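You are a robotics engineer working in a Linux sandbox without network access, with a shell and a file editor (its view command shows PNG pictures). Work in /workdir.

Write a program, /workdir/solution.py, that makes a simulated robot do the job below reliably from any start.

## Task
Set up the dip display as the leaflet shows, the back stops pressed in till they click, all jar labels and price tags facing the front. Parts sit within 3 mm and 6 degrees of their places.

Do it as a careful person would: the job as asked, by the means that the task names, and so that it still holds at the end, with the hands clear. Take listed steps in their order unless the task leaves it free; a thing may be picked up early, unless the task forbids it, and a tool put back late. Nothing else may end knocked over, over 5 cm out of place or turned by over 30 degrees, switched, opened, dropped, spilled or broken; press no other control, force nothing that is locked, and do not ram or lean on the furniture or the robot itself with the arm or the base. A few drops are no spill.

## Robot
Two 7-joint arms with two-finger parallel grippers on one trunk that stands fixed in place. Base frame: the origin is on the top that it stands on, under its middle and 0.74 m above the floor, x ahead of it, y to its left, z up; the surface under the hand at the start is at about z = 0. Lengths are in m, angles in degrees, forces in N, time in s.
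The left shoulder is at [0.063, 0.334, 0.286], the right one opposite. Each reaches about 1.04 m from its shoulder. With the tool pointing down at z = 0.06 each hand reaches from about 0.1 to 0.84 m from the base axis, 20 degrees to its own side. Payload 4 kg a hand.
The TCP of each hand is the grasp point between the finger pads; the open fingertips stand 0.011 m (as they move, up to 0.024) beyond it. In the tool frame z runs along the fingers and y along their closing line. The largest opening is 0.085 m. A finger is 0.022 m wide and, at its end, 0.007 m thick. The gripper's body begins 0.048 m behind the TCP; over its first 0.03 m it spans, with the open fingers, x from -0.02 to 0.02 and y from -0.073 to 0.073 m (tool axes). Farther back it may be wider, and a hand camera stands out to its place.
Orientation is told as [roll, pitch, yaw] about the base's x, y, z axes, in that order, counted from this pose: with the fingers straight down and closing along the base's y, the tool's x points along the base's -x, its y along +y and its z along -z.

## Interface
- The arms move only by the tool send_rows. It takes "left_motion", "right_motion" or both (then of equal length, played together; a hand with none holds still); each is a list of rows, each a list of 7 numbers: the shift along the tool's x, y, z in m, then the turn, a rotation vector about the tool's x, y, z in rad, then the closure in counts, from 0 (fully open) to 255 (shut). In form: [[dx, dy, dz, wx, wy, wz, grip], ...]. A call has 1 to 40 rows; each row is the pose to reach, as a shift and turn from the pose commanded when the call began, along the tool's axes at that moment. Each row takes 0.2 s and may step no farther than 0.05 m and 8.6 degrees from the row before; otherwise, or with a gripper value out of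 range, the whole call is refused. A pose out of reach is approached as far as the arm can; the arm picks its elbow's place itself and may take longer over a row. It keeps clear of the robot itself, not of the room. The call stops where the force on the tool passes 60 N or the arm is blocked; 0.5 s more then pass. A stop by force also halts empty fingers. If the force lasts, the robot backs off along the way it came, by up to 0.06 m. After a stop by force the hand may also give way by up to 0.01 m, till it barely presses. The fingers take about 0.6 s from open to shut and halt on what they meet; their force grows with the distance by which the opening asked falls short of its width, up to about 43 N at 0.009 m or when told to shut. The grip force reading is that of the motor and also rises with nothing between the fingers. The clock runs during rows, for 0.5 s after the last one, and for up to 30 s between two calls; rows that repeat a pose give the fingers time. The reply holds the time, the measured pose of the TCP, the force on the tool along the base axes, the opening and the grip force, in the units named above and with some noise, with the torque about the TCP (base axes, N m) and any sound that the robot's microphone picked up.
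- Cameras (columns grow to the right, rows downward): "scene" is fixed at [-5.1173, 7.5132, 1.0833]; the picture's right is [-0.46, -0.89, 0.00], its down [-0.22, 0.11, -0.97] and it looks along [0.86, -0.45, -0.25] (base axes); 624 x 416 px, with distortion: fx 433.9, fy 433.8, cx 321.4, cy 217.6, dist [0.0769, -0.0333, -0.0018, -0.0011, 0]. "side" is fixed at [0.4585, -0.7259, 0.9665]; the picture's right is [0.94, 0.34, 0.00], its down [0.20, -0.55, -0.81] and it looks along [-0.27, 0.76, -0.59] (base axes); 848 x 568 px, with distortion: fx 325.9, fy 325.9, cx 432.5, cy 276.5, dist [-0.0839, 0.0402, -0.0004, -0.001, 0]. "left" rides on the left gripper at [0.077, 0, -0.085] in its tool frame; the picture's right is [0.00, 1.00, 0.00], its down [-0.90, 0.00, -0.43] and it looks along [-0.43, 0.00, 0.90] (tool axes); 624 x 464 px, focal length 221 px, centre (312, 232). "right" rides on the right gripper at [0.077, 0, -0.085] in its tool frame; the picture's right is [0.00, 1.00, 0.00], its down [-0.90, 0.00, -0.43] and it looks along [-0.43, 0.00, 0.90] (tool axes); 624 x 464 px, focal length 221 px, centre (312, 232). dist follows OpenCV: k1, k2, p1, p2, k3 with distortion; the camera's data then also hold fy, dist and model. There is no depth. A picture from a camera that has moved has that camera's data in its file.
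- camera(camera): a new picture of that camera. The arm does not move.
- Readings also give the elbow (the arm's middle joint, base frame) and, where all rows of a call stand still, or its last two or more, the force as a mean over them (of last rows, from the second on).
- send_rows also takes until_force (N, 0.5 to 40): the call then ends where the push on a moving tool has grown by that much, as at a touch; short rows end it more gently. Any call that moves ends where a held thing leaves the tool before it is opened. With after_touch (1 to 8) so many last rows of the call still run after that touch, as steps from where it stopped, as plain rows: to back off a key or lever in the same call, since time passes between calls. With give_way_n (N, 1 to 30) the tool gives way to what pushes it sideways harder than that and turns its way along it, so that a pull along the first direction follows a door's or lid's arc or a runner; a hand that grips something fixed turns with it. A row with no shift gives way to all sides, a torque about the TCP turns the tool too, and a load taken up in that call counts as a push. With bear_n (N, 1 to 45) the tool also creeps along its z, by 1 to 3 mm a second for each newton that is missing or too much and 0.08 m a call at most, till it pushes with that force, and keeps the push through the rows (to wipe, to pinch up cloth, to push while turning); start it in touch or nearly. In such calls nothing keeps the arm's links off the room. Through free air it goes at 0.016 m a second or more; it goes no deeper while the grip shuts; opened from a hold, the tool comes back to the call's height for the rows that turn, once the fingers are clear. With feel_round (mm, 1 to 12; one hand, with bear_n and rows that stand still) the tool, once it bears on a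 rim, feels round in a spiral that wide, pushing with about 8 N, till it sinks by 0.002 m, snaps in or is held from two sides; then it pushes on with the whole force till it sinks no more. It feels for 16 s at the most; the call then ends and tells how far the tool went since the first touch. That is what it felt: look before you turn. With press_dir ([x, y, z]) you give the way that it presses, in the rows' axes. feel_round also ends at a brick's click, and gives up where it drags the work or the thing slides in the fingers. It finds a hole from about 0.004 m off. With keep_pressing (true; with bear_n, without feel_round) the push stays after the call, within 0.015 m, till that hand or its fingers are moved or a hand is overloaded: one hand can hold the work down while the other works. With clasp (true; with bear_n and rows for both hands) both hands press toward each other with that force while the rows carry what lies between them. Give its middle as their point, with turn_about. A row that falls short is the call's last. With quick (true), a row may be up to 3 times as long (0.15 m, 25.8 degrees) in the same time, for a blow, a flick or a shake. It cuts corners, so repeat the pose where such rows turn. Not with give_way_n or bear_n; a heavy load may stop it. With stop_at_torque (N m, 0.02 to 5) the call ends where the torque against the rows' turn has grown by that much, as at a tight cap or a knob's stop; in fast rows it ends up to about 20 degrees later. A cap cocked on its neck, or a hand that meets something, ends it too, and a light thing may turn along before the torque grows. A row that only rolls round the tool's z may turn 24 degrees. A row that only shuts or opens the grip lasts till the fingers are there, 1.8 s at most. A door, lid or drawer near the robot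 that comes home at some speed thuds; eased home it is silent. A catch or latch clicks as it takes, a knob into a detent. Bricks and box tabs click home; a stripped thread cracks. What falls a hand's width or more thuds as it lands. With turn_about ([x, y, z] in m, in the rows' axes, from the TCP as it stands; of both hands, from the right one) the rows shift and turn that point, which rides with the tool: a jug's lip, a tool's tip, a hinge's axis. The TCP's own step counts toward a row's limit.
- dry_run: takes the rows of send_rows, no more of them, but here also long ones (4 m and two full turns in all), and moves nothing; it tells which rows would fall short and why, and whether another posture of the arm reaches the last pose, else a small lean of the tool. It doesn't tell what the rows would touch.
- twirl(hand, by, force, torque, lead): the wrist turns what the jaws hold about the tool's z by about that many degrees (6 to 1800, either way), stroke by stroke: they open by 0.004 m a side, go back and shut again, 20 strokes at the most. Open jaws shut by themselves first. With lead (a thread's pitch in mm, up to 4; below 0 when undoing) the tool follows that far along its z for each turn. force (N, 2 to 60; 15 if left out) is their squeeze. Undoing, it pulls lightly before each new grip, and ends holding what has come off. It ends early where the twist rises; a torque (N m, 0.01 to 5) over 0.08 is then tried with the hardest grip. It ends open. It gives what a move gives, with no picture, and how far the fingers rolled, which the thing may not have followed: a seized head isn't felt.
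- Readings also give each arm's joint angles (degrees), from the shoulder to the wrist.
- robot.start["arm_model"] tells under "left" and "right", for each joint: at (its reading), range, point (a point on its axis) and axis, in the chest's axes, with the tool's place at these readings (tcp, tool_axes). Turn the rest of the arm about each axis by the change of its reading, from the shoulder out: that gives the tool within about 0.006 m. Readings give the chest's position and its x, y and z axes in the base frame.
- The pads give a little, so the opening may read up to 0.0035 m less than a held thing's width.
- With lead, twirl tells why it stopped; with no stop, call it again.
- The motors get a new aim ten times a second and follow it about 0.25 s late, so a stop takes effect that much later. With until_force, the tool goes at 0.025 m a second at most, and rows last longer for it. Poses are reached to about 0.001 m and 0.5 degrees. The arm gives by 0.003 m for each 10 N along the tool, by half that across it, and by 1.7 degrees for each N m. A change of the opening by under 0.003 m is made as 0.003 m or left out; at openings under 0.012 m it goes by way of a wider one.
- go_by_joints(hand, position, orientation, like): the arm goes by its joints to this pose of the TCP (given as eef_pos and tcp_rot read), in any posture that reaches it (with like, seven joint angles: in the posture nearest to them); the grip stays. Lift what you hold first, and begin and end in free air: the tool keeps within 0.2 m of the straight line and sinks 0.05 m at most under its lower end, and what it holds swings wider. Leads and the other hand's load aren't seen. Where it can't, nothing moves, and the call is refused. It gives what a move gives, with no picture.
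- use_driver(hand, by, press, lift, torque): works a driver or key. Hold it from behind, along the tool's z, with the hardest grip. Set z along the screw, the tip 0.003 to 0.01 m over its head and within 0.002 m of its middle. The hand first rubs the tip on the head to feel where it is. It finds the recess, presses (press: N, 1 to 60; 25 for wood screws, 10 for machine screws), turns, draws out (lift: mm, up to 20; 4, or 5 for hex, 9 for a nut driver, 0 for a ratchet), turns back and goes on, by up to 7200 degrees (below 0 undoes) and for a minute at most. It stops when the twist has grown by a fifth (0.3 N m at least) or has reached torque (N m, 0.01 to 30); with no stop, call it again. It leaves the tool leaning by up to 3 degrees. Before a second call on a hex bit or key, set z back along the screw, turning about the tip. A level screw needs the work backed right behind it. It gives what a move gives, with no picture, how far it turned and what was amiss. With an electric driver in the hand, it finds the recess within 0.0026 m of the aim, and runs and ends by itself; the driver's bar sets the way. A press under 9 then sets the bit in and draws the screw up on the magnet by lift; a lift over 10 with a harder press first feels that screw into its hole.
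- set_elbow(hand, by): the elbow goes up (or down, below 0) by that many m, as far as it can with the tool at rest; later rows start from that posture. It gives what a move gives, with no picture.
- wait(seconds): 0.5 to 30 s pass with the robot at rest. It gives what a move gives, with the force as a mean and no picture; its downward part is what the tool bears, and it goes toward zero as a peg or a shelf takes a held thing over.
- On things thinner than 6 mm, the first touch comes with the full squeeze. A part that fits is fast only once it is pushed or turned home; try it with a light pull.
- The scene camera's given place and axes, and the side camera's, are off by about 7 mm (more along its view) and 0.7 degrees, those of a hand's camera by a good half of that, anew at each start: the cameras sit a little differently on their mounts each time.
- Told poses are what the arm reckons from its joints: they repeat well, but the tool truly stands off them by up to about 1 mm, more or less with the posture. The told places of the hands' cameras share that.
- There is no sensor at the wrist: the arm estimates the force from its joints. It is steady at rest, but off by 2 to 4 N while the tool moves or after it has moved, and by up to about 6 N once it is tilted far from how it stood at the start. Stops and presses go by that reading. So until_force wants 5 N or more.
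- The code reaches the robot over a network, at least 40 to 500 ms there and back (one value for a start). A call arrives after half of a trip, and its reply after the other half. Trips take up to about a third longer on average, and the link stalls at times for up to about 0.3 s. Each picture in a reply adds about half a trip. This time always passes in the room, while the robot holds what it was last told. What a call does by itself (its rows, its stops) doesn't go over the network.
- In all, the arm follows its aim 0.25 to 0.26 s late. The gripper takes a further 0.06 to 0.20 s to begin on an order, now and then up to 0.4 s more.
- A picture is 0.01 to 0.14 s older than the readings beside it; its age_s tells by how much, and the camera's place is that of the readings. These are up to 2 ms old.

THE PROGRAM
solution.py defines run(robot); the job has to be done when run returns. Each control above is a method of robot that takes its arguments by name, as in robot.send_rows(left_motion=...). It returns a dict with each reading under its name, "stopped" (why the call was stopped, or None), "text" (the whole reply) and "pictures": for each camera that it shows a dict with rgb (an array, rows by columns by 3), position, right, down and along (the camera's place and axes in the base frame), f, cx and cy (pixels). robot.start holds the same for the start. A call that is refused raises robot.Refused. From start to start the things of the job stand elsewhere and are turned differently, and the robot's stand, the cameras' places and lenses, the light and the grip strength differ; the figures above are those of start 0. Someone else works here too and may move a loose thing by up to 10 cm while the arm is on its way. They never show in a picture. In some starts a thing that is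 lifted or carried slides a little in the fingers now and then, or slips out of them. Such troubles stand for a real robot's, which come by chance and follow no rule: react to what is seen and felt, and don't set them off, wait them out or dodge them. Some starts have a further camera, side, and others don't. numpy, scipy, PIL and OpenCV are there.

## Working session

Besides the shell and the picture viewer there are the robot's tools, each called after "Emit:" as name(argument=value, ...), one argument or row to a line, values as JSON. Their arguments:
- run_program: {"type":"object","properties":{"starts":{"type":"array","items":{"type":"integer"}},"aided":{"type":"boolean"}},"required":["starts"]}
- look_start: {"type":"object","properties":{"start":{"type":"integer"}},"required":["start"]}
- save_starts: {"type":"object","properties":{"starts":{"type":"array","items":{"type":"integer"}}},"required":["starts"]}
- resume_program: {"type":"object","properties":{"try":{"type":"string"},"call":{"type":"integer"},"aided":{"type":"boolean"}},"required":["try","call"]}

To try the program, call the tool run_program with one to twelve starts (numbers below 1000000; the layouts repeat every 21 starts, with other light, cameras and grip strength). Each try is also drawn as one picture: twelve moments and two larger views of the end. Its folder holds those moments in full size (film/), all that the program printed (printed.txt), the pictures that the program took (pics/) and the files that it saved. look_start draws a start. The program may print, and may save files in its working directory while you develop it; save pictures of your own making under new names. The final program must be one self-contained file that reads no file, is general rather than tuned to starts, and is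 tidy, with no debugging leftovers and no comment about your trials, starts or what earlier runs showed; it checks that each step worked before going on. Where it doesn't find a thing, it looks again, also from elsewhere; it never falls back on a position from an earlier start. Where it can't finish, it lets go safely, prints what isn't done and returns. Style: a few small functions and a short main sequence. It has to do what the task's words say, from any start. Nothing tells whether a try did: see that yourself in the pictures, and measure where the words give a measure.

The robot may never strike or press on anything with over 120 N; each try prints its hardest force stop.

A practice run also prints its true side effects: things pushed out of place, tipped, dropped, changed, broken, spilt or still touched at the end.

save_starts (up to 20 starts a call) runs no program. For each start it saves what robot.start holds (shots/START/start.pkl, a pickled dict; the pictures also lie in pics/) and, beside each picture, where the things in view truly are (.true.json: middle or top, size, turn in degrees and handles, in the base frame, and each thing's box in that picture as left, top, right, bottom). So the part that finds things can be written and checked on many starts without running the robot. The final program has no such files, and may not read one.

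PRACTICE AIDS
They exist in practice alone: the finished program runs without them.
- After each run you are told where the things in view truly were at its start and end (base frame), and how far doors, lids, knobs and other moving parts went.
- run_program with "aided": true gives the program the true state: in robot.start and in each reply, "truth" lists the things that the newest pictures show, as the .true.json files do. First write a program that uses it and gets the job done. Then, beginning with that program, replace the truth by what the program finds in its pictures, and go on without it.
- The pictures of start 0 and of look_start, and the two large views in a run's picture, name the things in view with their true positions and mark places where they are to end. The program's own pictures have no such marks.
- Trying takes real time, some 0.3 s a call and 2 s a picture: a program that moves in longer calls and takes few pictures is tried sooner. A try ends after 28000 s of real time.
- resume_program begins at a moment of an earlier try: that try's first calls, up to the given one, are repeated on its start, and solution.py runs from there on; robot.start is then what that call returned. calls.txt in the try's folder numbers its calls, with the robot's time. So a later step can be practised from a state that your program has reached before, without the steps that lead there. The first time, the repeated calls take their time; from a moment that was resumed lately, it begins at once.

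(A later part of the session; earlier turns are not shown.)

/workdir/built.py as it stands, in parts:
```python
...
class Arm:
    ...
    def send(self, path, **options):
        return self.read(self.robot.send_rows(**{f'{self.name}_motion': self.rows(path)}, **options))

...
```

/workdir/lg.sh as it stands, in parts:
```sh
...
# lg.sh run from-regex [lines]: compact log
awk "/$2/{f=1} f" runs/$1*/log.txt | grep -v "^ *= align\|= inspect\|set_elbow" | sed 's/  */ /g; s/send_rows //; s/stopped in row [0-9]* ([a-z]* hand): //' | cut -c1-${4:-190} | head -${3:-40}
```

Emit:
run_program(
  starts=[232,233,236,237,238,240,241,243,244,246,247,249],
  aided=true,
)

```text
start 232: the program ran to its end; ended at 1678 s after 1000 calls; force stops 0; side effects: none; picture: runs/038_start232/film.png
truly, at the start (base frame, m): lane divider middle [0.192, 0.061, 0.034], turned -63.0 degrees; lane divider middle [0.208, 0.029, 0.034], turned -63.0 degrees; lane divider middle [0.225, -0.003, 0.034], turned -63.0 degrees; lane divider middle [0.242, -0.035, 0.034], turned -63.0 degrees; front fence middle [0.175, 0.093, 0.023], turned 27.0 degrees; red price tag middle [0.069, -0.484, 0.026], turned -83.0 degrees; red bean curd jar middle [0.285, -0.545, 0.037], turned -130.0 degrees; red bean curd jar middle [0.437, -0.654, 0.037], turned -20.0 degrees; yellow price tag middle [0.078, -0.558, 0.026], turned -83.0 degrees; yellow sesame dip jar middle [0.269, -0.642, 0.037], turned -74.0 degrees; yellow sesame dip jar middle [0.389, -0.426, 0.037], turned -88.0 degrees; green price tag middle [0.088, -0.633, 0.026], turned -83.0 degrees; green chive dip jar middle [0.258, -0.45, 0.037], turned -31.0 degrees; green chive dip jar middle [0.44, -0.558, 0.037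], turned -126.0 degrees; offer flag middle [0.159, -0.675, 0.083], turned 7.0 degrees; back stop middle [0.133, -0.476, 0.037], turned -83.0 degrees
truly, at the end (base frame, m): lane divider middle [0.24, -0.148, 0.034], turned -90.0 degrees; lane divider middle [0.24, -0.216, 0.034], turned -90.0 degrees; lane divider middle [0.24, -0.284, 0.034], turned -90.0 degrees; lane divider middle [0.24, -0.352, 0.034], turned -90.0 degrees; front fence middle [0.153, -0.25, 0.023], turned -90.0 degrees; red price tag middle [0.126, -0.182, 0.026], turned -90.0 degrees; red bean curd jar middle [0.242, -0.182, 0.057], turned -89.0 degrees; red bean curd jar middle [0.184, -0.183, 0.057], turned -89.0 degrees; yellow price tag middle [0.126, -0.25, 0.026], turned -90.0 degrees; yellow sesame dip jar middle [0.185, -0.25, 0.057], turned -92.0 degrees; yellow sesame dip jar middle [0.241, -0.25, 0.057], turned -91.0 degrees; green price tag middle [0.126, -0.318, 0.026], turned -90.0 degrees; green chive dip jar middle [0.243, -0.319, 0.057], turned -92.0 degrees; green chive dip jar middle [0.185, -0.318, 0.057], turned -90.0 degrees; offer flag middle [0.32, -0.25, 0.084], turned -90.0 degrees; back stop middle [0.287, -0.25, 0.039], turned -90.0 degrees
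the green jar is 2 mm out of place
END t=1678 cpu=208 calls=1000

start 233: the program ran to its end; ended at 1237 s after 777 calls; force stops 0; side effects: none; picture: runs/038_start233/film.png
truly, at the start (base frame, m): lane divider middle [0.347, 0.484, 0.034], turned -100.0 degrees; lane divider middle [0.341, 0.448, 0.034], turned -100.0 degrees; lane divider middle [0.335, 0.413, 0.034], turned -100.0 degrees; lane divider middle [0.328, 0.377, 0.034], turned -100.0 degrees; front fence middle [0.353, 0.519, 0.023], turned -10.0 degrees; red price tag middle [0.178, -0.034, 0.026], turned -111.0 degrees; red bean curd jar middle [0.335, -0.095, 0.037], turned -130.0 degrees; red bean curd jar middle [0.432, -0.223, 0.037], turned -30.0 degrees; yellow price tag middle [0.151, -0.104, 0.026], turned -111.0 degrees; yellow sesame dip jar middle [0.339, -0.218, 0.037], turned -75.0 degrees; yellow sesame dip jar middle [0.43, 0.008, 0.037], turned -107.0 degrees; green price tag middle [0.124, -0.173, 0.026], turned -111.0 degrees; green chive dip jar middle [0.335, -0.01, 0.037], turned -35.0 degrees; green chive dip jar middle [0.485, -0.085, 0.037], turned -147.0 degrees; offer flag middle [0.166, -0.245, 0.083], turned -21.0 degrees; back stop middle [0.239, -0.057, 0.037], turned -111.0 degrees
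truly, at the end (base frame, m): lane divider middle [0.29, 0.234, 0.034], turned -90.0 degrees; lane divider middle [0.29, 0.302, 0.034], turned -90.0 degrees; lane divider middle [0.29, 0.166, 0.034], turned -90.0 degrees; lane divider middle [0.29, 0.098, 0.034], turned -90.0 degrees; front fence middle [0.203, 0.2, 0.023], turned -90.0 degrees; red price tag middle [0.176, 0.268, 0.026], turned -90.0 degrees; red bean curd jar middle [0.293, 0.268, 0.057], turned -88.0 degrees; red bean curd jar middle [0.235, 0.268, 0.057], turned -90.0 degrees; yellow price tag middle [0.176, 0.2, 0.026], turned -90.0 degrees; yellow sesame dip jar middle [0.235, 0.2, 0.057], turned -89.0 degrees; yellow sesame dip jar middle [0.292, 0.2, 0.057], turned -89.0 degrees; green price tag middle [0.176, 0.132, 0.026], turned -90.0 degrees; green chive dip jar middle [0.292, 0.131, 0.057], turned -89.0 degrees; green chive dip jar middle [0.235, 0.133, 0.057], turned -90.0 degrees; offer flag middle [0.37, 0.2, 0.084], turned -90.0 degrees; back stop middle [0.337, 0.268, 0.039], turned -90.0 degrees
the green jar has been moved
END t=1237 cpu=114 calls=777

start 236: the program ran to its end; ended at 1369 s after 856 calls; force stops 0; side effects: none; picture: runs/038_start236/film.png
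truly, at the start (base frame, m): lane divider middle [0.241, 0.549, 0.034], turned -80.0 degrees; lane divider middle [0.248, 0.514, 0.034], turned -80.0 degrees; lane divider middle [0.254, 0.478, 0.034], turned -80.0 degrees; lane divider middle [0.26, 0.443, 0.034], turned -80.0 degrees; front fence middle [0.235, 0.585, 0.023], turned 10.0 degrees; red bean curd jar middle [0.285, -0.045, 0.037], turned -130.0 degrees; red bean curd jar middle [0.388, -0.138, 0.037], turned -55.0 degrees; yellow sesame dip jar middle [0.293, -0.142, 0.037], turned -62.0 degrees; yellow sesame dip jar middle [0.387, 0.115, 0.037], turned -131.0 degrees; green chive dip jar middle [0.288, 0.048, 0.037], turned -16.0 degrees; green chive dip jar middle [0.417, -0.029, 0.037], turned -99.0 degrees; offer flag middle [0.156, -0.163, 0.083], turned -10.0 degrees; back stop middle [0.19, 0.035, 0.037], turned -100.0 degrees; back stop middle [0.178, -0.039, 0.037], turned -100.0 degrees; back stop middle [0.165, -0.112, 0.037], turned -100.0 degrees; fence holder middle [0.248, 0.514, 0.01], turned -80.0 degrees
truly, at the end (base frame, m): lane divider middle [0.24, 0.284, 0.034], turned -90.0 degrees; lane divider middle [0.24, 0.352, 0.034], turned -90.0 degrees; lane divider middle [0.24, 0.216, 0.034], turned -90.0 degrees; lane divider middle [0.24, 0.148, 0.034], turned -90.0 degrees; front fence middle [0.153, 0.25, 0.023], turned -90.0 degrees; red price tag middle [0.126, 0.318, 0.026], turned -90.0 degrees; red bean curd jar middle [0.241, 0.319, 0.057], turned -90.0 degrees; red bean curd jar middle [0.185, 0.319, 0.057], turned -89.0 degrees; yellow price tag middle [0.126, 0.25, 0.026], turned -90.0 degrees; yellow sesame dip jar middle [0.185, 0.249, 0.057], turned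 -91.0 degrees; yellow sesame dip jar middle [0.241, 0.251, 0.057], turned -90.0 degrees; green price tag middle [0.126, 0.182, 0.026], turned -90.0 degrees; green chive dip jar middle [0.243, 0.181, 0.057], turned -91.0 degrees; green chive dip jar middle [0.185, 0.183, 0.057], turned -92.0 degrees; offer flag middle [0.32, 0.25, 0.084], turned -90.0 degrees; back stop middle [0.287, 0.318, 0.039], turned -90.0 degrees
the red jar has been moved
the green jar is 3 mm out of place
the green jar is 3 mm out of place
END t=1368 cpu=124 calls=856

start 237: the program ran to its end; ended at 1933 s after 1068 calls; force stops 0; side effects: none; picture: runs/038_start237/film.png
truly, at the start (base frame, m): lane divider middle [0.341, 0.531, 0.034], turned -101.0 degrees; lane divider middle [0.334, 0.495, 0.034], turned -101.0 degrees; lane divider middle [0.327, 0.46, 0.034], turned -101.0 degrees; lane divider middle [0.321, 0.425, 0.034], turned -101.0 degrees; front fence middle [0.348, 0.566, 0.023], turned -11.0 degrees; red price tag middle [0.176, 0.014, 0.026], turned -108.0 degrees; red bean curd jar middle [0.335, -0.095, 0.037], turned -130.0 degrees; red bean curd jar middle [0.47, -0.203, 0.037], turned -23.0 degrees; yellow price tag middle [0.152, -0.057, 0.026], turned -108.0 degrees; yellow sesame dip jar middle [0.335, -0.203, 0.037], turned -73.0 degrees; yellow sesame dip jar middle [0.43, 0.012, 0.037], turned -105.0 degrees; green price tag middle [0.129, -0.128, 0.026], turned -108.0 degrees; green chive dip jar middle [0.334, -0.006, 0.037], turned -35.0 degrees; green chive dip jar middle [0.508, -0.076, 0.037], turned -115.0 degrees; offer flag middle [0.174, -0.197, 0.083], turned -18.0 degrees; back stop middle [0.238, -0.006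, 0.037], turned -108.0 degrees
truly, at the end (base frame, m): lane divider middle [0.29, 0.234, 0.034], turned -90.0 degrees; lane divider middle [0.29, 0.302, 0.034], turned -90.0 degrees; lane divider middle [0.29, 0.166, 0.034], turned -90.0 degrees; lane divider middle [0.29, 0.098, 0.034], turned -90.0 degrees; front fence middle [0.203, 0.2, 0.023], turned -90.0 degrees; red price tag middle [0.176, 0.268, 0.026], turned -90.0 degrees; red bean curd jar middle [0.291, 0.268, 0.057], turned -90.0 degrees; red bean curd jar middle [0.236, 0.267, 0.057], turned -90.0 degrees; yellow price tag middle [0.176, 0.2, 0.026], turned -90.0 degrees; yellow sesame dip jar middle [0.235, 0.2, 0.057], turned -90.0 degrees; yellow sesame dip jar middle [0.291, 0.199, 0.057], turned -91.0 degrees; green price tag middle [0.176, 0.132, 0.026], turned -90.0 degrees; green chive dip jar middle [0.29, 0.132, 0.057], turned -90.0 degrees; green chive dip jar middle [0.235, 0.132, 0.057], turned -91.0 degrees; offer flag middle [0.37, 0.2, 0.084], turned -90.0 degrees; back stop middle [0.337, 0.268, 0.039], turned -90.0 degrees
the stop has slipped out of the fingers
cannot find the stop
the green jar has slipped out of the fingers
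the flag is not where it should be
no hand can bring the flag to its place
END t=1933 cpu=363 calls=1068

start 238: the program ran to its end; ended at 2119 s after 1119 calls; force stops 2, the hardest at 60 N; side effects: none; picture: runs/038_start238/film.png
truly, at the start (base frame, m): lane divider middle [0.186, 0.193, 0.034], turned -90.0 degrees; lane divider middle [0.186, 0.157, 0.034], turned -90.0 degrees; lane divider middle [0.186, 0.121, 0.034], turned -90.0 degrees; lane divider middle [0.186, 0.085, 0.034], turned -90.0 degrees; red price tag middle [0.185, -0.346, 0.026], turned -94.0 degrees; red bean curd jar middle [0.335, -0.395, 0.037], turned -130.0 degrees; red bean curd jar middle [0.501, -0.439, 0.037], turned -10.0 degrees; yellow price tag middle [0.179, -0.421, 0.026], turned -94.0 degrees; yellow sesame dip jar middle [0.345, -0.492, 0.037], turned -63.0 degrees; yellow sesame dip jar middle [0.445, -0.303, 0.037], turned -115.0 degrees; green price tag middle [0.174, -0.496, 0.026], turned -94.0 degrees; green chive dip jar middle [0.337, -0.3, 0.037], turned -25.0 degrees; green chive dip jar middle [0.42, -0.395, 0.037], turned -130.0 degrees; offer flag middle [0.236, -0.551, 0.083], turned -4.0 degrees; back stop middle [0.249, -0.351, 0.037], turned -94.0 degrees; back stop middle [0.244, -0.426, 0.037], turned -94.0 degrees
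truly, at the end (base frame, m): lane divider middle [0.29, 0.002, 0.034], turned -90.0 degrees; lane divider middle [0.29, -0.066, 0.034], turned -90.0 degrees; lane divider middle [0.29, -0.134, 0.034], turned 90.0 degrees; lane divider middle [0.29, -0.202, 0.034], turned -90.0 degrees; front fence middle [0.203, -0.1, 0.023], turned -90.0 degrees; red price tag middle [0.185, -0.346, 0.026], turned -94.0 degrees; red bean curd jar middle [0.292, -0.032, 0.057], turned -90.0 degrees; red bean curd jar middle [0.501, -0.439, 0.037], turned -10.0 degrees; yellow price tag middle [0.179, -0.421, 0.026], turned -94.0 degrees; yellow sesame dip jar middle [0.345, -0.492, 0.037], turned -63.0 degrees; yellow sesame dip jar middle [0.291, -0.1, 0.057], turned -91.0 degrees; green price tag middle [0.174, -0.496, 0.026], turned -94.0 degrees; green chive dip jar middle [0.292, -0.168, 0.057], turned -93.0 degrees; green chive dip jar middle [0.42, -0.395, 0.037], turned -130.0 degrees; offer flag middle [0.236, -0.551, 0.083], turned -4.0 degrees; back stop middle [0.337, -0.1, 0.039], turned -90.0 degrees
the divider has slipped out of the fingers
the fingers missed the divider
the right hand did not get through
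the fingers missed the divider
the right hand did not get through
the fingers missed the divider
the left hand did not get through
the divider has slipped out of the fingers
the divider has slipped out of the fingers
the divider has slipped out of the fingers
the divider has slipped out of the fingers
the divider has slipped out of the fingers
the divider is not where it should be
no hand can press the divider
no hand can press the divider
no hand can press the divider
no hand can press the divider
no hand can press the divider
no hand can press the divider
no hand can press the divid

start 240: the program ran to its end; ended at 1153 s after 834 calls; force stops 0; side effects: none; picture: runs/038_start240/film.png
truly, at the start (base frame, m): lane divider middle [0.318, 0.537, 0.034], turned -96.0 degrees; lane divider middle [0.314, 0.502, 0.034], turned -96.0 degrees; lane divider middle [0.311, 0.466, 0.034], turned -96.0 degrees; lane divider middle [0.307, 0.43, 0.034], turned -96.0 degrees; front fence middle [0.321, 0.573, 0.023], turned -6.0 degrees; red bean curd jar middle [0.244, -0.087, 0.037], turned -151.0 degrees; red bean curd jar middle [0.425, -0.195, 0.037], turned -3.0 degrees; yellow sesame dip jar middle [0.325, -0.213, 0.037], turned -80.0 degrees; yellow sesame dip jar middle [0.424, -0.002, 0.037], turned -114.0 degrees; green chive dip jar middle [0.238, 0.008, 0.037], turned -6.0 degrees; green chive dip jar middle [0.404, -0.114, 0.037], turned -114.0 degrees; offer flag middle [0.16, -0.189, 0.083], turned 3.0 degrees; shelf fittings carton middle [0.655, 0.64, 0.065], turned -88.0 degrees; fence holder middle [0.314, 0.502, 0.01], turned -96.0 degrees; leaflet middle [0.578, 0.238, 0.133], turned -90.0 degrees; tag holder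 middle [0.123, -0.075, 0.009], turned -87.0 degrees
truly, at the end (base frame, m): lane divider middle [0.29, 0.234, 0.034], turned -90.0 degrees; lane divider middle [0.29, 0.302, 0.034], turned -90.0 degrees; lane divider middle [0.29, 0.166, 0.034], turned -90.0 degrees; lane divider middle [0.29, 0.098, 0.034], turned -90.0 degrees; front fence middle [0.203, 0.2, 0.023], turned -90.0 degrees; red price tag middle [0.176, 0.268, 0.026], turned -90.0 degrees; red bean curd jar middle [0.291, 0.268, 0.057], turned -89.0 degrees; red bean curd jar middle [0.235, 0.268, 0.057], turned -90.0 degrees; yellow price tag middle [0.176, 0.2, 0.026], turned -90.0 degrees; yellow sesame dip jar middle [0.235, 0.201, 0.057], turned -89.0 degrees; yellow sesame dip jar middle [0.292, 0.199, 0.057], turned -92.0 degrees; green price tag middle [0.176, 0.132, 0.026], turned -90.0 degrees; green chive dip jar middle [0.292, 0.132, 0.057], turned -91.0 degrees; green chive dip jar middle [0.235, 0.132, 0.057], turned -91.0 degrees; offer flag middle [0.37, 0.2, 0.084], turned -90.0 degrees; back stop middle [0.337, 0.2, 0.039], turned -90.0 degrees
the label of the green jar is turned by 6 degrees
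the label of the yellow jar is turned by 3 degrees
END t=1153 cpu=109 calls=834

start 241: the program ran to its end; ended at 2114 s after 1147 calls; force stops 0; side effects: none; picture: runs/038_start241/film.png
truly, at the start (base frame, m): lane divider middle [0.23, 0.053, 0.034], turned -70.0 degrees; lane divider middle [0.242, 0.019, 0.034], turned -70.0 degrees; lane divider middle [0.254, -0.015, 0.034], turned -70.0 degrees; lane divider middle [0.267, -0.048, 0.034], turned -70.0 degrees; front fence middle [0.217, 0.087, 0.023], turned 20.0 degrees; red price tag middle [0.124, -0.491, 0.026], turned -118.0 degrees; red bean curd jar middle [0.285, -0.545, 0.037], turned -130.0 degrees; red bean curd jar middle [0.389, -0.648, 0.037], turned -31.0 degrees; yellow price tag middle [0.088, -0.558, 0.026], turned -118.0 degrees; yellow sesame dip jar middle [0.27, -0.632, 0.037], turned -93.0 degrees; yellow sesame dip jar middle [0.413, -0.366, 0.037], turned -75.0 degrees; green price tag middle [0.053, -0.624, 0.026], turned -118.0 degrees; green chive dip jar middle [0.295, -0.456, 0.037], turned -46.0 degrees; green chive dip jar middle [0.384, -0.494, 0.037], turned -152.0 degrees; offer flag middle [0.087, -0.7, 0.083], turned -28.0 degrees; back stop middle [0.181, -0.522, 0.037], turned -118.0 degrees
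truly, at the end (base frame, m): lane divider middle [0.24, -0.148, 0.034], turned -90.0 degrees; lane divider middle [0.24, -0.216, 0.034], turned -90.0 degrees; lane divider middle [0.24, -0.284, 0.034], turned -90.0 degrees; lane divider middle [0.24, -0.352, 0.034], turned -90.0 degrees; front fence middle [0.153, -0.25, 0.023], turned -90.0 degrees; red price tag middle [0.126, -0.182, 0.026], turned -90.0 degrees; red bean curd jar middle [0.242, -0.183, 0.057], turned -91.0 degrees; red bean curd jar middle [0.185, -0.183, 0.057], turned -92.0 degrees; yellow price tag middle [0.126, -0.25, 0.026], turned -90.0 degrees; yellow sesame dip jar middle [0.184, -0.251, 0.057], turned -90.0 degrees; yellow sesame dip jar middle [0.242, -0.25, 0.057], turned -89.0 degrees; green price tag middle [0.126, -0.318, 0.026], turned -90.0 degrees; green chive dip jar middle [0.241, -0.319, 0.057], turned -91.0 degrees; green chive dip jar middle [0.184, -0.319, 0.057], turned -90.0 degrees; offer flag middle [0.32, -0.25, 0.084], turned 90.0 degrees; back stop middle [0.287, -0.25, 0.039], turned -90.0 degrees
the green jar has been moved
the label of the green jar is turned by 3 degrees
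the label of the yellow jar is turned by 3 degrees
the label of the yellow jar is turned by 5 degrees
the label of the yellow jar is turned by 3 degrees
the label of the red jar is turned by 4 degrees
the flag has slipped out of the fingers
END t=2114 cpu=230 calls=1147

start 243: the program ran to its end; ended at 1133 s after 803 calls; force stops 0; side effects: none; picture: runs/038_start243/film.png
truly, at the start (base frame, m): lane divider middle [0.207, 0.131, 0.034], turned -66.0 degrees; lane divider middle [0.222, 0.098, 0.034], turned -66.0 degrees; lane divider middle [0.237, 0.065, 0.034], turned -66.0 degrees; lane divider middle [0.251, 0.032, 0.034], turned -66.0 degrees; front fence middle [0.193, 0.164, 0.023], turned 24.0 degrees; red price tag middle [0.16, -0.464, 0.026], turned -84.0 degrees; red bean curd jar middle [0.335, -0.495, 0.037], turned -130.0 degrees; red bean curd jar middle [0.443, -0.611, 0.037], turned -45.0 degrees; yellow price tag middle [0.168, -0.539, 0.026], turned -84.0 degrees; yellow sesame dip jar middle [0.339, -0.628, 0.037], turned -76.0 degrees; yellow sesame dip jar middle [0.439, -0.377, 0.037], turned -98.0 degrees; green price tag middle [0.176, -0.613, 0.026], turned -84.0 degrees; green chive dip jar middle [0.335, -0.41, 0.037], turned -35.0 degrees; green chive dip jar middle [0.427, -0.483, 0.037], turned -158.0 degrees; offer flag middle [0.247, -0.657, 0.083], turned 6.0 degrees; back stop middle [0.225, -0.457, 0.037], turned -84.0 degrees
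truly, at the end (base frame, m): lane divider middle [0.29, -0.098, 0.034], turned -90.0 degrees; lane divider middle [0.29, -0.166, 0.034], turned -90.0 degrees; lane divider middle [0.29, -0.234, 0.034], turned -90.0 degrees; lane divider middle [0.29, -0.302, 0.034], turned -90.0 degrees; front fence middle [0.203, -0.2, 0.023], turned -90.0 degrees; red price tag middle [0.176, -0.132, 0.026], turned -90.0 degrees; red bean curd jar middle [0.292, -0.132, 0.057], turned -91.0 degrees; red bean curd jar middle [0.235, -0.131, 0.057], turned -89.0 degrees; yellow price tag middle [0.176, -0.2, 0.026], turned -90.0 degrees; yellow sesame dip jar middle [0.234, -0.201, 0.057], turned -90.0 degrees; yellow sesame dip jar middle [0.292, -0.2, 0.057], turned -91.0 degrees; green price tag middle [0.176, -0.268, 0.026], turned -90.0 degrees; green chive dip jar middle [0.292, -0.268, 0.057], turned -90.0 degrees; green chive dip jar middle [0.235, -0.269, 0.057], turned -91.0 degrees; offer flag middle [0.37, -0.2, 0.084], turned -90.0 degrees; back stop middle [0.337, -0.268, 0.039], turned -90.0 degrees
END t=1133 cpu=113 calls=803

start 244: the program ran to its end; ended at 1371 s after 887 calls; force stops 0; side effects: none; picture: runs/038_start244/film.png
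truly, at the start (base frame, m): lane divider middle [0.269, 0.553, 0.034], turned -100.0 degrees; lane divider middle [0.263, 0.518, 0.034], turned -100.0 degrees; lane divider middle [0.257, 0.482, 0.034], turned -100.0 degrees; lane divider middle [0.251, 0.447, 0.034], turned -100.0 degrees; front fence middle [0.275, 0.589, 0.023], turned -10.0 degrees; red bean curd jar middle [0.285, -0.045, 0.037], turned -130.0 degrees; red bean curd jar middle [0.414, -0.156, 0.037], turned -59.0 degrees; yellow price tag middle [0.087, -0.054, 0.026], turned -88.0 degrees; yellow sesame dip jar middle [0.253, -0.171, 0.037], turned -38.0 degrees; yellow sesame dip jar middle [0.381, 0.048, 0.037], turned -121.0 degrees; green price tag middle [0.09, -0.129, 0.026], turned -88.0 degrees; green chive dip jar middle [0.245, 0.053, 0.037], turned -37.0 degrees; green chive dip jar middle [0.402, -0.059, 0.037], turned 175.0 degrees; offer flag middle [0.157, -0.177, 0.083], turned 2.0 degrees; back stop middle [0.15, 0.024, 0.037], turned -88.0 degrees; back stop middle [0.152, -0.051, 0.037], turned -88.0 degrees
truly, at the end (base frame, m): lane divider middle [0.24, 0.284, 0.034], turned -90.0 degrees; lane divider middle [0.24, 0.352, 0.034], turned -90.0 degrees; lane divider middle [0.24, 0.216, 0.034], turned -90.0 degrees; lane divider middle [0.24, 0.148, 0.034], turned -90.0 degrees; front fence middle [0.153, 0.25, 0.023], turned -90.0 degrees; red price tag middle [0.126, 0.318, 0.026], turned -90.0 degrees; red bean curd jar middle [0.242, 0.317, 0.057], turned -89.0 degrees; red bean curd jar middle [0.185, 0.318, 0.057], turned -89.0 degrees; yellow price tag middle [0.126, 0.25, 0.026], turned -90.0 degrees; yellow sesame dip jar middle [0.185, 0.251, 0.057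], turned -92.0 degrees; yellow sesame dip jar middle [0.242, 0.25, 0.057], turned -88.0 degrees; green price tag middle [0.126, 0.182, 0.026], turned -90.0 degrees; green chive dip jar middle [0.242, 0.182, 0.057], turned -90.0 degrees; green chive dip jar middle [0.185, 0.182, 0.057], turned -91.0 degrees; offer flag middle [0.32, 0.25, 0.084], turned -90.0 degrees; back stop middle [0.287, 0.25, 0.039], turned -90.0 degrees
the fingers missed the red jar
the flag is 3 mm out of place
END t=1371 cpu=157 calls=887

start 246: the program ran to its end; ended at 3089 s after 1596 calls; force stops 1, the hardest at 61 N; side effects: none; picture: runs/038_start246/film.png
truly, at the start (base frame, m): lane divider middle [0.193, 0.103, 0.034], turned -96.0 degrees; lane divider middle [0.189, 0.067, 0.034], turned -96.0 degrees; lane divider middle [0.185, 0.032, 0.034], turned -96.0 degrees; lane divider middle [0.181, -0.004, 0.034], turned -96.0 degrees; front fence middle [0.197, 0.139, 0.023], turned -6.0 degrees; red price tag middle [0.135, -0.458, 0.026], turned -79.0 degrees; red bean curd jar middle [0.335, -0.495, 0.037], turned -130.0 degrees; red bean curd jar middle [0.504, -0.508, 0.037], turned -8.0 degrees; yellow price tag middle [0.15, -0.532, 0.026], turned -79.0 degrees; yellow sesame dip jar middle [0.323, -0.618, 0.037], turned -87.0 degrees; yellow sesame dip jar middle [0.423, -0.384, 0.037], turned -96.0 degrees; green price tag middle [0.165, -0.605, 0.026], turned -79.0 degrees; green chive dip jar middle [0.335, -0.408, 0.037], turned -32.0 degrees; green chive dip jar middle [0.42, -0.495, 0.037], turned -130.0 degrees; offer flag middle [0.239, -0.642, 0.083], turned 11.0 degrees; back stop middle [0.199, -0.445, 0.037], turned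 -79.0 degrees
truly, at the end (base frame, m): lane divider middle [0.29, -0.098, 0.034], turned -90.0 degrees; lane divider middle [0.29, -0.166, 0.034], turned -90.0 degrees; lane divider middle [0.29, -0.234, 0.034], turned -90.0 degrees; lane divider middle [0.29, -0.302, 0.034], turned -90.0 degrees; front fence middle [0.203, -0.2, 0.023], turned -90.0 degrees; red price tag middle [0.176, -0.132, 0.026], turned -90.0 degrees; red bean curd jar middle [0.292, -0.131, 0.057], turned -89.0 degrees; red bean curd jar middle [0.235, -0.132, 0.057], turned -89.0 degrees; yellow price tag middle [0.176, -0.2, 0.026], turned -90.0 degrees; yellow sesame dip jar middle [0.235, -0.201, 0.057], turned -89.0 degrees; yellow sesame dip jar middle [0.292, -0.2, 0.057], turned -90.0 degrees; green price tag middle [0.176, -0.268, 0.026], turned -90.0 degrees; green chive dip jar middle [0.292, -0.269, 0.057], turned -91.0 degrees; green chive dip jar middle [0.235, -0.269, 0.057], turned -90.0 degrees; offer flag middle [0.37, -0.2, 0.084], turned -90.0 degrees; back stop middle [0.337, -0.2, 0.039], turned -90.0 degrees
the stop does not go home
cannot find the stop
cannot find the stop
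the fingers missed the stop
cannot find the stop
cannot find the stop
the yellow jar has been moved
the green jar has slipped out of the fingers
the red jar has slipped out of the fingers
END t=3089 cpu=465 calls=1596

start 247: the program ran to its end; ended at 1412 s after 790 calls; force stops 0; side effects: none; picture: runs/038_start247/film.png
truly, at the start (base frame, m): lane divider middle [0.239, 0.54, 0.034], turned -86.0 degrees; lane divider middle [0.242, 0.504, 0.034], turned -86.0 degrees; lane divider middle [0.245, 0.468, 0.034], turned -86.0 degrees; lane divider middle [0.248, 0.432, 0.034], turned -86.0 degrees; front fence middle [0.236, 0.576, 0.023], turned 4.0 degrees; red price tag middle [0.111, 0.066, 0.026], turned -98.0 degrees; red bean curd jar middle [0.285, -0.045, 0.037], turned -130.0 degrees; red bean curd jar middle [0.39, -0.146, 0.037], turned 3.0 degrees; yellow price tag middle [0.1, -0.008, 0.026], turned -98.0 degrees; yellow sesame dip jar middle [0.305, -0.16, 0.037], turned -53.0 degrees; yellow sesame dip jar middle [0.397, 0.1, 0.037], turned -100.0 degrees; green price tag middle [0.09, -0.082, 0.026], turned -98.0 degrees; green chive dip jar middle [0.263, 0.049, 0.037], turned -33.0 degrees; green chive dip jar middle [0.38, -0.048, 0.037], turned -95.0 degrees; offer flag middle [0.146, -0.142, 0.083], turned -8.0 degrees; back stop middle [0.176, 0.057, 0.037], turned -98.0 degrees
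truly, at the end (base frame, m): lane divider middle [0.24, 0.352, 0.034], turned -90.0 degrees; lane divider middle [0.24, 0.284, 0.034], turned -90.0 degrees; lane divider middle [0.24, 0.216, 0.034], turned -90.0 degrees; lane divider middle [0.24, 0.148, 0.034], turned -90.0 degrees; front fence middle [0.153, 0.25, 0.023], turned -90.0 degrees; red price tag middle [0.126, 0.318, 0.026], turned -90.0 degrees; red bean curd jar middle [0.243, 0.318, 0.057], turned -88.0 degrees; red bean curd jar middle [0.185, 0.318, 0.057], turned -89.0 degrees; yellow price tag middle [0.126, 0.25, 0.026], turned -90.0 degrees; yellow sesame dip jar middle [0.185, 0.249, 0.057], turned -92.0 degrees; yellow sesame dip jar middle [0.242, 0.25, 0.057], turned -89.0 degrees; green price tag middle [0.126, 0.182, 0.026], turned -90.0 degrees; green chive dip jar middle [0.243, 0.182, 0.057], turned -90.0 degrees; green chive dip jar middle [0.184, 0.182, 0.057], turned -90.0 degrees; offer flag middle [0.32, 0.25, 0.084], turned -90.0 degrees; back stop middle [0.287, 0.25, 0.039], turned -90.0 degrees
the red jar has been moved
END t=1412 cpu=126 calls=790

start 249: the program ran to its end; ended at 859 s after 342 calls; force stops 0; side effects: none; picture: runs/038_start249/film.png
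truly, at the start (base frame, m): lane divider middle [0.184, 0.032, 0.034], turned -90.0 degrees; lane divider middle [0.184, -0.004, 0.034], turned -90.0 degrees; lane divider middle [0.184, -0.04, 0.034], turned -90.0 degrees; lane divider middle [0.184, -0.076, 0.034], turned -90.0 degrees; front fence middle [0.184, 0.068, 0.023], turned 0.0 degrees; red price tag middle [0.062, -0.476, 0.026], turned -91.0 degrees; red bean curd jar middle [0.285, -0.545, 0.037], turned -130.0 degrees; red bean curd jar middle [0.42, -0.661, 0.037], turned -32.0 degrees; yellow price tag middle [0.061, -0.551, 0.026], turned -91.0 degrees; yellow sesame dip jar middle [0.293, -0.658, 0.037], turned -66.0 degrees; yellow sesame dip jar middle [0.371, -0.442, 0.037], turned -91.0 degrees; green price tag middle [0.06, -0.626, 0.026], turned -91.0 degrees; green chive dip jar middle [0.29, -0.453, 0.037], turned -37.0 degrees; green chive dip jar middle [0.403, -0.56, 0.037], turned -142.0 degrees; offer flag middle [0.125, -0.678, 0.083], turned -1.0 degrees; back stop middle [0.127, -0.477, 0.037], turned -91.0 degrees
truly, at the end (base frame, m): lane divider middle [0.24, -0.216, 0.034], turned -90.0 degrees; lane divider middle [0.236, -0.249, 0.022], turned 86.0 degrees; lane divider middle [0.24, -0.284, 0.034], turned -90.0 degrees; lane divider middle [0.24, -0.352, 0.034], turned -90.0 degrees; front fence middle [0.184, 0.068, 0.023], turned 0.0 degrees; red price tag middle [0.062, -0.476, 0.026], turned -91.0 degrees; red bean curd jar middle [0.285, -0.545, 0.037], turned -130.0 degrees; red bean curd jar middle [0.42, -0.661, 0.037], turned -32.0 degrees; yellow price tag middle [0.061, -0.551, 0.026], turned -91.0 degrees; yellow sesame dip jar middle [0.293,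 -0.658, 0.037], turned -66.0 degrees; yellow sesame dip jar middle [0.371, -0.442, 0.037], turned -91.0 degrees; green price tag middle [0.06, -0.626, 0.026], turned -91.0 degrees; green chive dip jar middle [0.29, -0.453, 0.037], turned -37.0 degrees; green chive dip jar middle [0.403, -0.56, 0.037], turned -142.0 degrees; offer flag middle [0.125, -0.678, 0.083], turned -1.0 degrees; back stop middle [0.127, -0.477, 0.037], turned -91.0 degrees
the divider has slipped out of the fingers
no hand can bring the divider to its place
no hand can bring the divider to its place
no hand can bring the divider to its place
the left hand did not get through
no hand can bring the divider to its place
no hand can bring the divider to its place
no hand can bring the divider to its place
the left hand did not get through
no hand can bring the divider to its place
no hand can bring the divider to its place
Stopped: too many mishaps. Not done: divider, stop, stop, stop, fence, red jar, yellow jar, green jar, red jar, yellow jar, green jar, red tag, yellow tag, green tag, flag
END t=859 cpu=1720 calls=342
```

```bash
cd /workdir; grep -n "Mishap\|> fill\|> check" runs/038_start238/log.txt | cut -c1-120 | sed -n '1,80p'
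```

```text
27:> fill #66 t=129 divider@[   0. -102.    8.]/0
50:> fill #104 t=202 divider@[  0. -34.   8.]/0
64:Mishap: the divider has slipped out of the fingers
71:> fill #136 t=239 divider@[  0. -34.   8.]/0
80:Mishap: the fingers missed the divider
87:> fill #159 t=300 divider@[ 0. 34.  8.]/0
96:Mishap: the right hand did not get through
97:> fill #169 t=353 divider@[ 0. 34.  8.]/0
106:Mishap: the fingers missed the divider
114:> fill #200 t=436 divider@[  0. 102.   8.]/0
123:Mishap: the right hand did not get through
124:> fill #211 t=495 divider@[  0. 102.   8.]/0
134:Mishap: the fingers missed the divider
141:> fill #242 t=578 divider@[  0. -34.   8.]/0
152:Mishap: the left hand did not get through
161:> fill #275 t=655 divider@[  0. -34.   8.]/0
172:Mishap: the divider has slipped out of the fingers
180:> fill #306 t=729 divider@[ 0. 34.  8.]/0
191:Mishap: the divider has slipped out of the fingers
198:> fill #336 t=802 divider@[ 0. 34.  8.]/0
209:Mishap: the divider has slipped out of the fingers
216:> fill #369 t=886 divider@[  0. 102.   8.]/0
227:Mishap: the divider has slipped out of the fingers
234:> fill #404 t=974 divider@[  0. 102.   8.]/0
245:Mishap: the divider has slipped out of the fingers
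252:> fill #433 t=1045 divider@[  0. -34.   8.]/0
276:> fill #494 t=1166 divider@[ 0. 34.  8.]/0
296:> fill #531 t=1212 divider@[  0. 102.   8.]/0
315:> check #568 t=1261 
322:> fill #572 t=1265 stop@[ 47. -68.   8.]/0
346:> fill #612 t=1317 stop@[47.  0.  8.]/0
361:> fill #636 t=1350 stop@[47. 68.  8.]/0
379:> check #673 t=1403 
386:> fill #677 t=1407 fence@[-87.   0.   6.]/0
406:> check #717 t=1465 
414:> fill #722 t=1470 green jar@[  1.5 -68.   20. ]/0
433:> fill #754 t=1518 yellow jar@[ 1.5  0.  20. ]/0
455:> fill #792 t=1574 red jar@[ 1.5 68.  20. ]/0
473:> check #820 t=1613 
478:Mishap: the divider is not where it should be
495:> fill #875 t=1721 divider@[   0. -102.    8.]/0
517:Mishap: no hand can press the divider
518:> fill #927 t=1845 divider@[   0. -102.    8.]/0
534:Mishap: no hand can press the divider
535:> fill #947 t=1874 divider@[   0. -102.    8.]/0
551:Mishap: no hand can press the divider
552:> fill #967 t=1902 divider@[   0. -102.    8.]/0
568:Mishap: no hand can press the divider
569:> fill #988 t=1931 divider@[   0. -102.    8.]/0
585:Mishap: no hand can press the divider
586:> fill #1009 t=1960 divider@[   0. -102.    8.]/0
602:Mishap: no hand can press the divider
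603:> fill #1029 t=1988 divider@[   0. -102.    8.]/0
619:Mishap: no hand can press the divider
620:> fill #1050 t=2017 divider@[   0. -102.    8.]/0
636:Mishap: no hand can press the divider
637:> fill #1071 t=2046 divider@[   0. -102.    8.]/0
653:Mishap: no hand can press the divider
654:> fill #1092 t=2075 divider@[   0. -102.    8.]/0
670:Mishap: no hand can press the divider
```

```bash
cd /workdir && f(){ sed -n "$2" runs/$1/log.txt | grep -v "^ *= align\|set_elbow" | sed 's/  */ /g; s/send_rows //; s/stopped in row [0-9]* ([a-z]* hand): //' | cut -c1-${3:-200}; }; f 038_start238 '56,106p;141,180p' ; echo ...; f 038_start238 '473,517p'
```

```text
 look #110 left (pick) divider true-est [-1.2 -0.6 -0.4] yaw 0.1 tilt 0
 = measure divider@[186.9 121.9 8.2]/-0 -> divider@[188.1 121.9 10.1]/-0 (0.1s)
 #112 t=212 left 10 [189.8 122.1 54.2] F [0.0, -2.2, 0.0] gap 0.016 
 > put #117 t=218 left [ 290.8 -134.3 8.5]/0.0
 #120 t=222 left [ 296.1 -134.6 179. ] F [1.2, -2.4, -0.4] gap 0.0 the held thing left the tool ['heard: thud']
 !! put: Lost the divider has slipped out of the fingers
!! fill: Lost the divider has slipped out of the fingers
Mishap: the divider has slipped out of the fingers
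> find #121 t=223 divider@[ 293.5 -134.7 132. ]/0
 look #127 left (peek) 
 look #130 left (peek) 
 look #133 left (peek) 
 look #136 left (peek) 
 = resting [] divider@[ 293.5 -134.7 132. ]/0 [ 282.6 -169.7 32.5] -> divider@[ 268.9 -199.4 21.7]/-179 up[-0. 1. -0.] (15.7s)
> fill #136 t=239 divider@[ 0. -34. 8.]/0
 = next_move divider@[ 268.9 -199.4 21.7]/-179 up[-0. 1. -0.] [ 290.8 -134.3 8.5]/0.0 -> 38 divider@[ 268.9 -199.4 21.7]/-179 up[-0. 1. -0.] right grasp(w4 [33. 0. 48.] lean10) [ 290.8 -134.3 8.5]/0.0
 > pick #136 t=239 left divider@[ 268.9 -199.4 21.7]/-179 up[-0. 1. -0.] grasp(w40 [ 0. 22. 32.] lean90)
 #140 t=277 left 12 [ 268.6 -167.7 88.2] F [0.6, -2.3, -0.8] gap 0.0504 
 look #141 left (pick) divider true-est [-0.4 0.4 0.3] yaw 0.9 tilt 90
 #143 t=280 left 10 [ 268.4 -171.6 74.1] F [-0.1, -0.1, 2.6] gap 0.0504 touch 
 !! pick: Trouble the fingers missed the divider
!! fill: Trouble the fingers missed the divider
Mishap: the fingers missed the divider
> find #144 t=281 divider@[ 268.7 -199.4 22.7]/-179 up[-0. 1. -0.]
 look #149 left (peek) 
 look #152 left (peek) 
 look #156 left (peek) 
 look #159 left (peek) 
 = resting [] divider@[ 268.7 -199.4 22.7]/-179 up[-0. 1. -0.] [ 266.6 -170.2 32.3] -> divider@[ 269. -199.1 22.5]/-179 up[-0. 1. -0.] (16.6s)
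> fill #159 t=300 divider@[ 0. 34. 8.]/0
 = next_move divider@[ 269. -199.1 22.5]/-179 up[-0. 1. -0.] [290.8 -66.3 8.3]/0.0 -> 39.7 divider@[ 269. -199.1 22.5]/-179 up[-0. 1. -0.] left grasp(w4 [-30. 0. 49.] lean0) [290.8 -66.3 8.3]/0.0 35.4
 > pick #159 t=300 right divider@[ 269. -199.1 22.5]/-179 up[-0. 1. -0.] grasp(w40 [24. 22. 32.] lean90)
 #167 t=351 right 12 [ 252.1 -167.5 88.2] F [0.1, -0.5, -0.5] gap 0.05 
 look #168 right (pick) divider true-est [-0.4 0.1 -0.5] yaw 0.7 tilt 90
 #169 t=353 right [ 250.4 -168.2 76.3] F [0.3, -0.1, 1.4] gap 0.0504 the force on the tool passed its limit at 60 N (the readings are from after the stop) 
 !! pick: Trouble the right hand did not get through
!! fill: Trouble the right hand did not get through
Mishap: the right hand did not get through
> fill #169 t=353 divider@[ 0. 34. 8.]/0
 = next_move divider@[ 268.2 -199.2 22.4]/-179 up[-0. 1. -0.] [290.8 -66.3 8.3]/0.0 -> 39.4 divider@[ 268.2 -199.2 22.4]/-179 up[-0. 1. -0.] right grasp(w4 [35. 0. 48.] lean20) [290.8 -66.3 8.3]/0.0 3
 > pick #169 t=353 left divider@[ 268.2 -199.2 22.4]/-179 up[-0. 1. -0.] grasp(w40 [ 4. 22. 32.] lean90)
 #181 t=413 left 12 [ 256.4 -167.3 87.3] F [0.4, -0.7, -0.7] gap 0.0504 
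 look #182 left (pick) divider true-est [ 0.3 0.2 -0.4] yaw 0.9 tilt 90
 #184 t=416 left 10 [ 260.7 -172.1 75.5] F [0.3, 0.2, 2.6] gap 0.0508 touch 
 !! pick: Trouble the fingers missed the divider
!! fill: Trouble the fingers missed the divider
Mishap: the fingers missed the divider
> fill #242 t=578 divider@[ 0. -34. 8.]/0
 = next_move divider@[ 268.7 -199.6 22. ]/-179 up[ 0. 1. -0.] [ 290.8 -134.3 8.5]/0.0 -> 38.8 divider@[ 268.7 -199.6 22. ]/-179 up[ 0. 1. -0.] right grasp(w4 [ 3. 0. 46.] lean10) [ 290.8 -134.3 8.5]/0
 > pick #242 t=578 left divider@[ 268.7 -199.6 22. ]/-179 up[ 0. 1. -0.] grasp(w52 [-48. 19. 26.] lean90)
 #246 t=616 left 12 [ 300.6 -172.6 83. ] F [0.9, -1.0, -0.7] gap 0.0624 
 look #247 left (pick) divider true-est [-0.2 0.6 0. ] yaw 0.8 tilt 90
 #249 t=619 left 10 [ 315.5 -173.6 41.1] F [1.2, -1.0, -0.9] gap 0.0624 
 #253 t=623 left 6 [ 315.7 -173.8 40.6] F [2.0, -0.6, 2.7] gap 0.0629 
 #255 t=630 left [ 314.1 -175.1 52.4] F [4.5, -15.8, -17.6] gap 0.056 
 !! pick: Trouble the left hand did not get through
!! fill: Trouble the left hand did not get through
Mishap: the left hand did not get through
> set_aside #256 t=631 left
> find #260 t=636 divider@[ 266.9 -200.3 127.6]/-179 up[-0. 1. -0.]
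 look #266 left (peek) 
 look #269 left (peek) 
 look #272 left (peek) 
 look #275 left (peek) 
 = resting [] divider@[ 266.9 -200.3 127.6]/-179 up[-0. 1. -0.] [ 261.1 -172.2 32.8] -> divider@[ 263.4 -203.5 22.2]/176 up[-0. 1. -0.] (17.8s)
> fill #275 t=655 divider@[ 0. -34. 8.]/0
 = next_move divider@[ 263.4 -203.5 22.2]/176 up[-0. 1. -0.] [ 290.8 -134.3 8.5]/0.0 -> 14.5 divider@[ 263.4 -203.5 22.2]/176 up[-0. 1. -0.] right grasp(w4 [ 3. 0. 46.] lean10) [ 290.8 -134.3 8.5]/0.0
 > pick #275 t=655 left divider@[ 263.4 -203.5 22.2]/176 up[-0. 1. -0.] grasp(w52 [-55. 20. 26.] lean90)
 #280 t=695 left 12 [ 321. -181.6 87.3] F [0.8, -1.2, -1.8] gap 0.062 
 look #281 left (pick) divider true-est [-0.4 0.6 -0.2] yaw 59.5 tilt 90
 #283 t=699 left 10 [ 320.2 -183. 42. ] F [1.3, -1.9, -1.6] gap 0.062 
 #287 t=702 left 6 [ 319.6 -182. 38. ] F [1.0, -1.2, 0.1] gap 0.062 
 #289 t=707 left [ 318.5 -183.2 66. ] F [0.0, -3.6, -0.1] gap 0.0407 the held thing left the tool 
 !! pick: Lost the divider has slipped out of the fingers
!! fill: Lost the divider has slipped out of the fingers
Mishap: the divider has slipped out of the fingers
> find #290 t=708 divider@[ 262. -204.5 46.8]/176 up[-0.01 1. 0.03]
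 look #296 left (peek) 
 look #299 left (peek) 
 look #303 left (peek) 
 look #306 left (peek) 
 = resting [] divider@[ 262. -204.5 46.8]/176 up[-0.01 1. 0.03] [ 256.9 -171.7 32.5] -> divider@[ 263.2 -202.3 22.4]/176 up[-0. 1. -0.] (20.9s)
> fill #306 t=729 divider@[ 0. 34. 8.]/0
...
> check #820 t=1613 
 look #823 right (peek) red jar true-est [0.3 0.3 0.3] yaw -0.0 tilt 0
 !! measure: Lost the divider is not where it should be
!! check: Lost the divider is not where it should be
Mishap: the divider is not where it should be
> find #823 t=1617 divider@[ 290. -202.3 8.3]/0
 look #826 right (peek) red jar true-est [ 0.7 0.2 -0. ] yaw -0.1 tilt 0
 look #829 right (peek) red jar true-est [ 0.7 0.2 -0. ] yaw -0.1 tilt 0
 look #833 right (peek) red jar true-est [ 0.7 0.2 -0. ] yaw -0.1 tilt 0
 look #838 right (peek) red jar true-est [ 0.7 0.2 -0. ] yaw -0.1 tilt 0
 = resting [] divider@[ 290. -202.3 8.3]/0 [ 255.9 -380.3 36.7] -> None (10.6s)
 look #846 left (sweep) red jar true-est [ 0.7 0.2 -0. ] yaw -0.1 tilt 0
 look #849 left (sweep) red jar true-est [ 0.7 0.2 -0. ] yaw -0.1 tilt 0
 look #852 left (sweep) red jar true-est [ 0.7 0.2 -0. ] yaw -0.1 tilt 0
 look #858 right (sweep) red jar true-est [ 0.7 0.2 -0. ] yaw -0.1 tilt 0
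 look #861 right (sweep) red jar true-est [ 0.7 0.2 -0. ] yaw -0.1 tilt 0
 look #864 right (sweep) red jar true-est [ 0.7 0.2 -0. ] yaw -0.1 tilt 0
 look #869 right (peek) red jar true-est [ 0.7 0.2 -0. ] yaw -0.1 tilt 0
 look #872 right (peek) red jar true-est [ 0.7 0.2 -0. ] yaw -0.1 tilt 0
 look #875 right (peek) red jar true-est [ 0.7 0.2 -0. ] yaw -0.1 tilt 0
 = resting [] divider@[ 290. -202.3 8.3]/0 [485.2 4.7 16.2] -> divider@[478.9 62.2 2.3]/73 up[-0. 1. 0.] (12.5s)
> fill #875 t=1721 divider@[ 0. -102. 8.]/0
 = next_move divider@[478.9 62.2 2.3]/73 up[-0. 1. 0.] [ 290. -202.3 8.3]/0.1 -> 16.5 divider@[478.9 62.2 2.3]/73 up[-0. 1. 0.] right grasp(w4 [58. 0. 48.] lean10) [ 290. -202.3 8.3]/0.1 10.4 divider@
 > pick #875 t=1721 left divider@[478.9 62.2 2.3]/73 up[-0. 1. 0.] grasp(w52 [-55. 20. 26.] lean90)
 #885 t=1779 left 12 [487.3 1.5 66.4] F [1.0, -1.9, -0.7] gap 0.062 
 look #886 left (pick) divider true-est [ 0.3 0.4 -0.3] yaw -8.9 tilt 90
 #888 t=1782 left 10 [489. 2.4 23.3] F [1.0, -1.6, -0.4] gap 0.062 
 #892 t=1786 left 6 [488.4 3.1 19. ] F [0.3, -1.2, 0.8] gap 0.062 
 > pick #898 t=1796 right divider@[369.8 15.7 221.1]/-30 up[0. 0.71 0.71] grasp(w4 [58. 0. 48.] lean10)
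 look #903 right (pick) divider true-est [-0.6 -0.9 0.5] yaw -0.0 tilt 45
 #905 t=1809 right 10 [400.7 -44.6 255.3] F [1.6, 0.8, -2.9] gap 0.016 
 > put #912 t=1819 right [ 290. -202.3 8.3]/0.1
 #919 t=1834 right 12 [ 349.6 -201.6 145.8] F [-0.2, -0.2, -1.9] gap 0.0041 
 look #920 right (put) divider* true-est [-0. -0.5 0.5] yaw 0.1 tilt 1
 #925 t=1842 right 12 [ 347.5 -202.1 57.4] F [0.1, 1.2, -0.1] gap 0.0041 touch 
 = insert right [ 347.4 -202.4 56.7]/0.1 2.78e-17 -> None (0.0s)
 > press #927 t=1845 divider@[ 289.9 -202.5 8.3]/0
 !! press: Trouble no hand can press the divider
!! fill: Trouble no hand can press the divider
Mishap: no hand can press the divider
```

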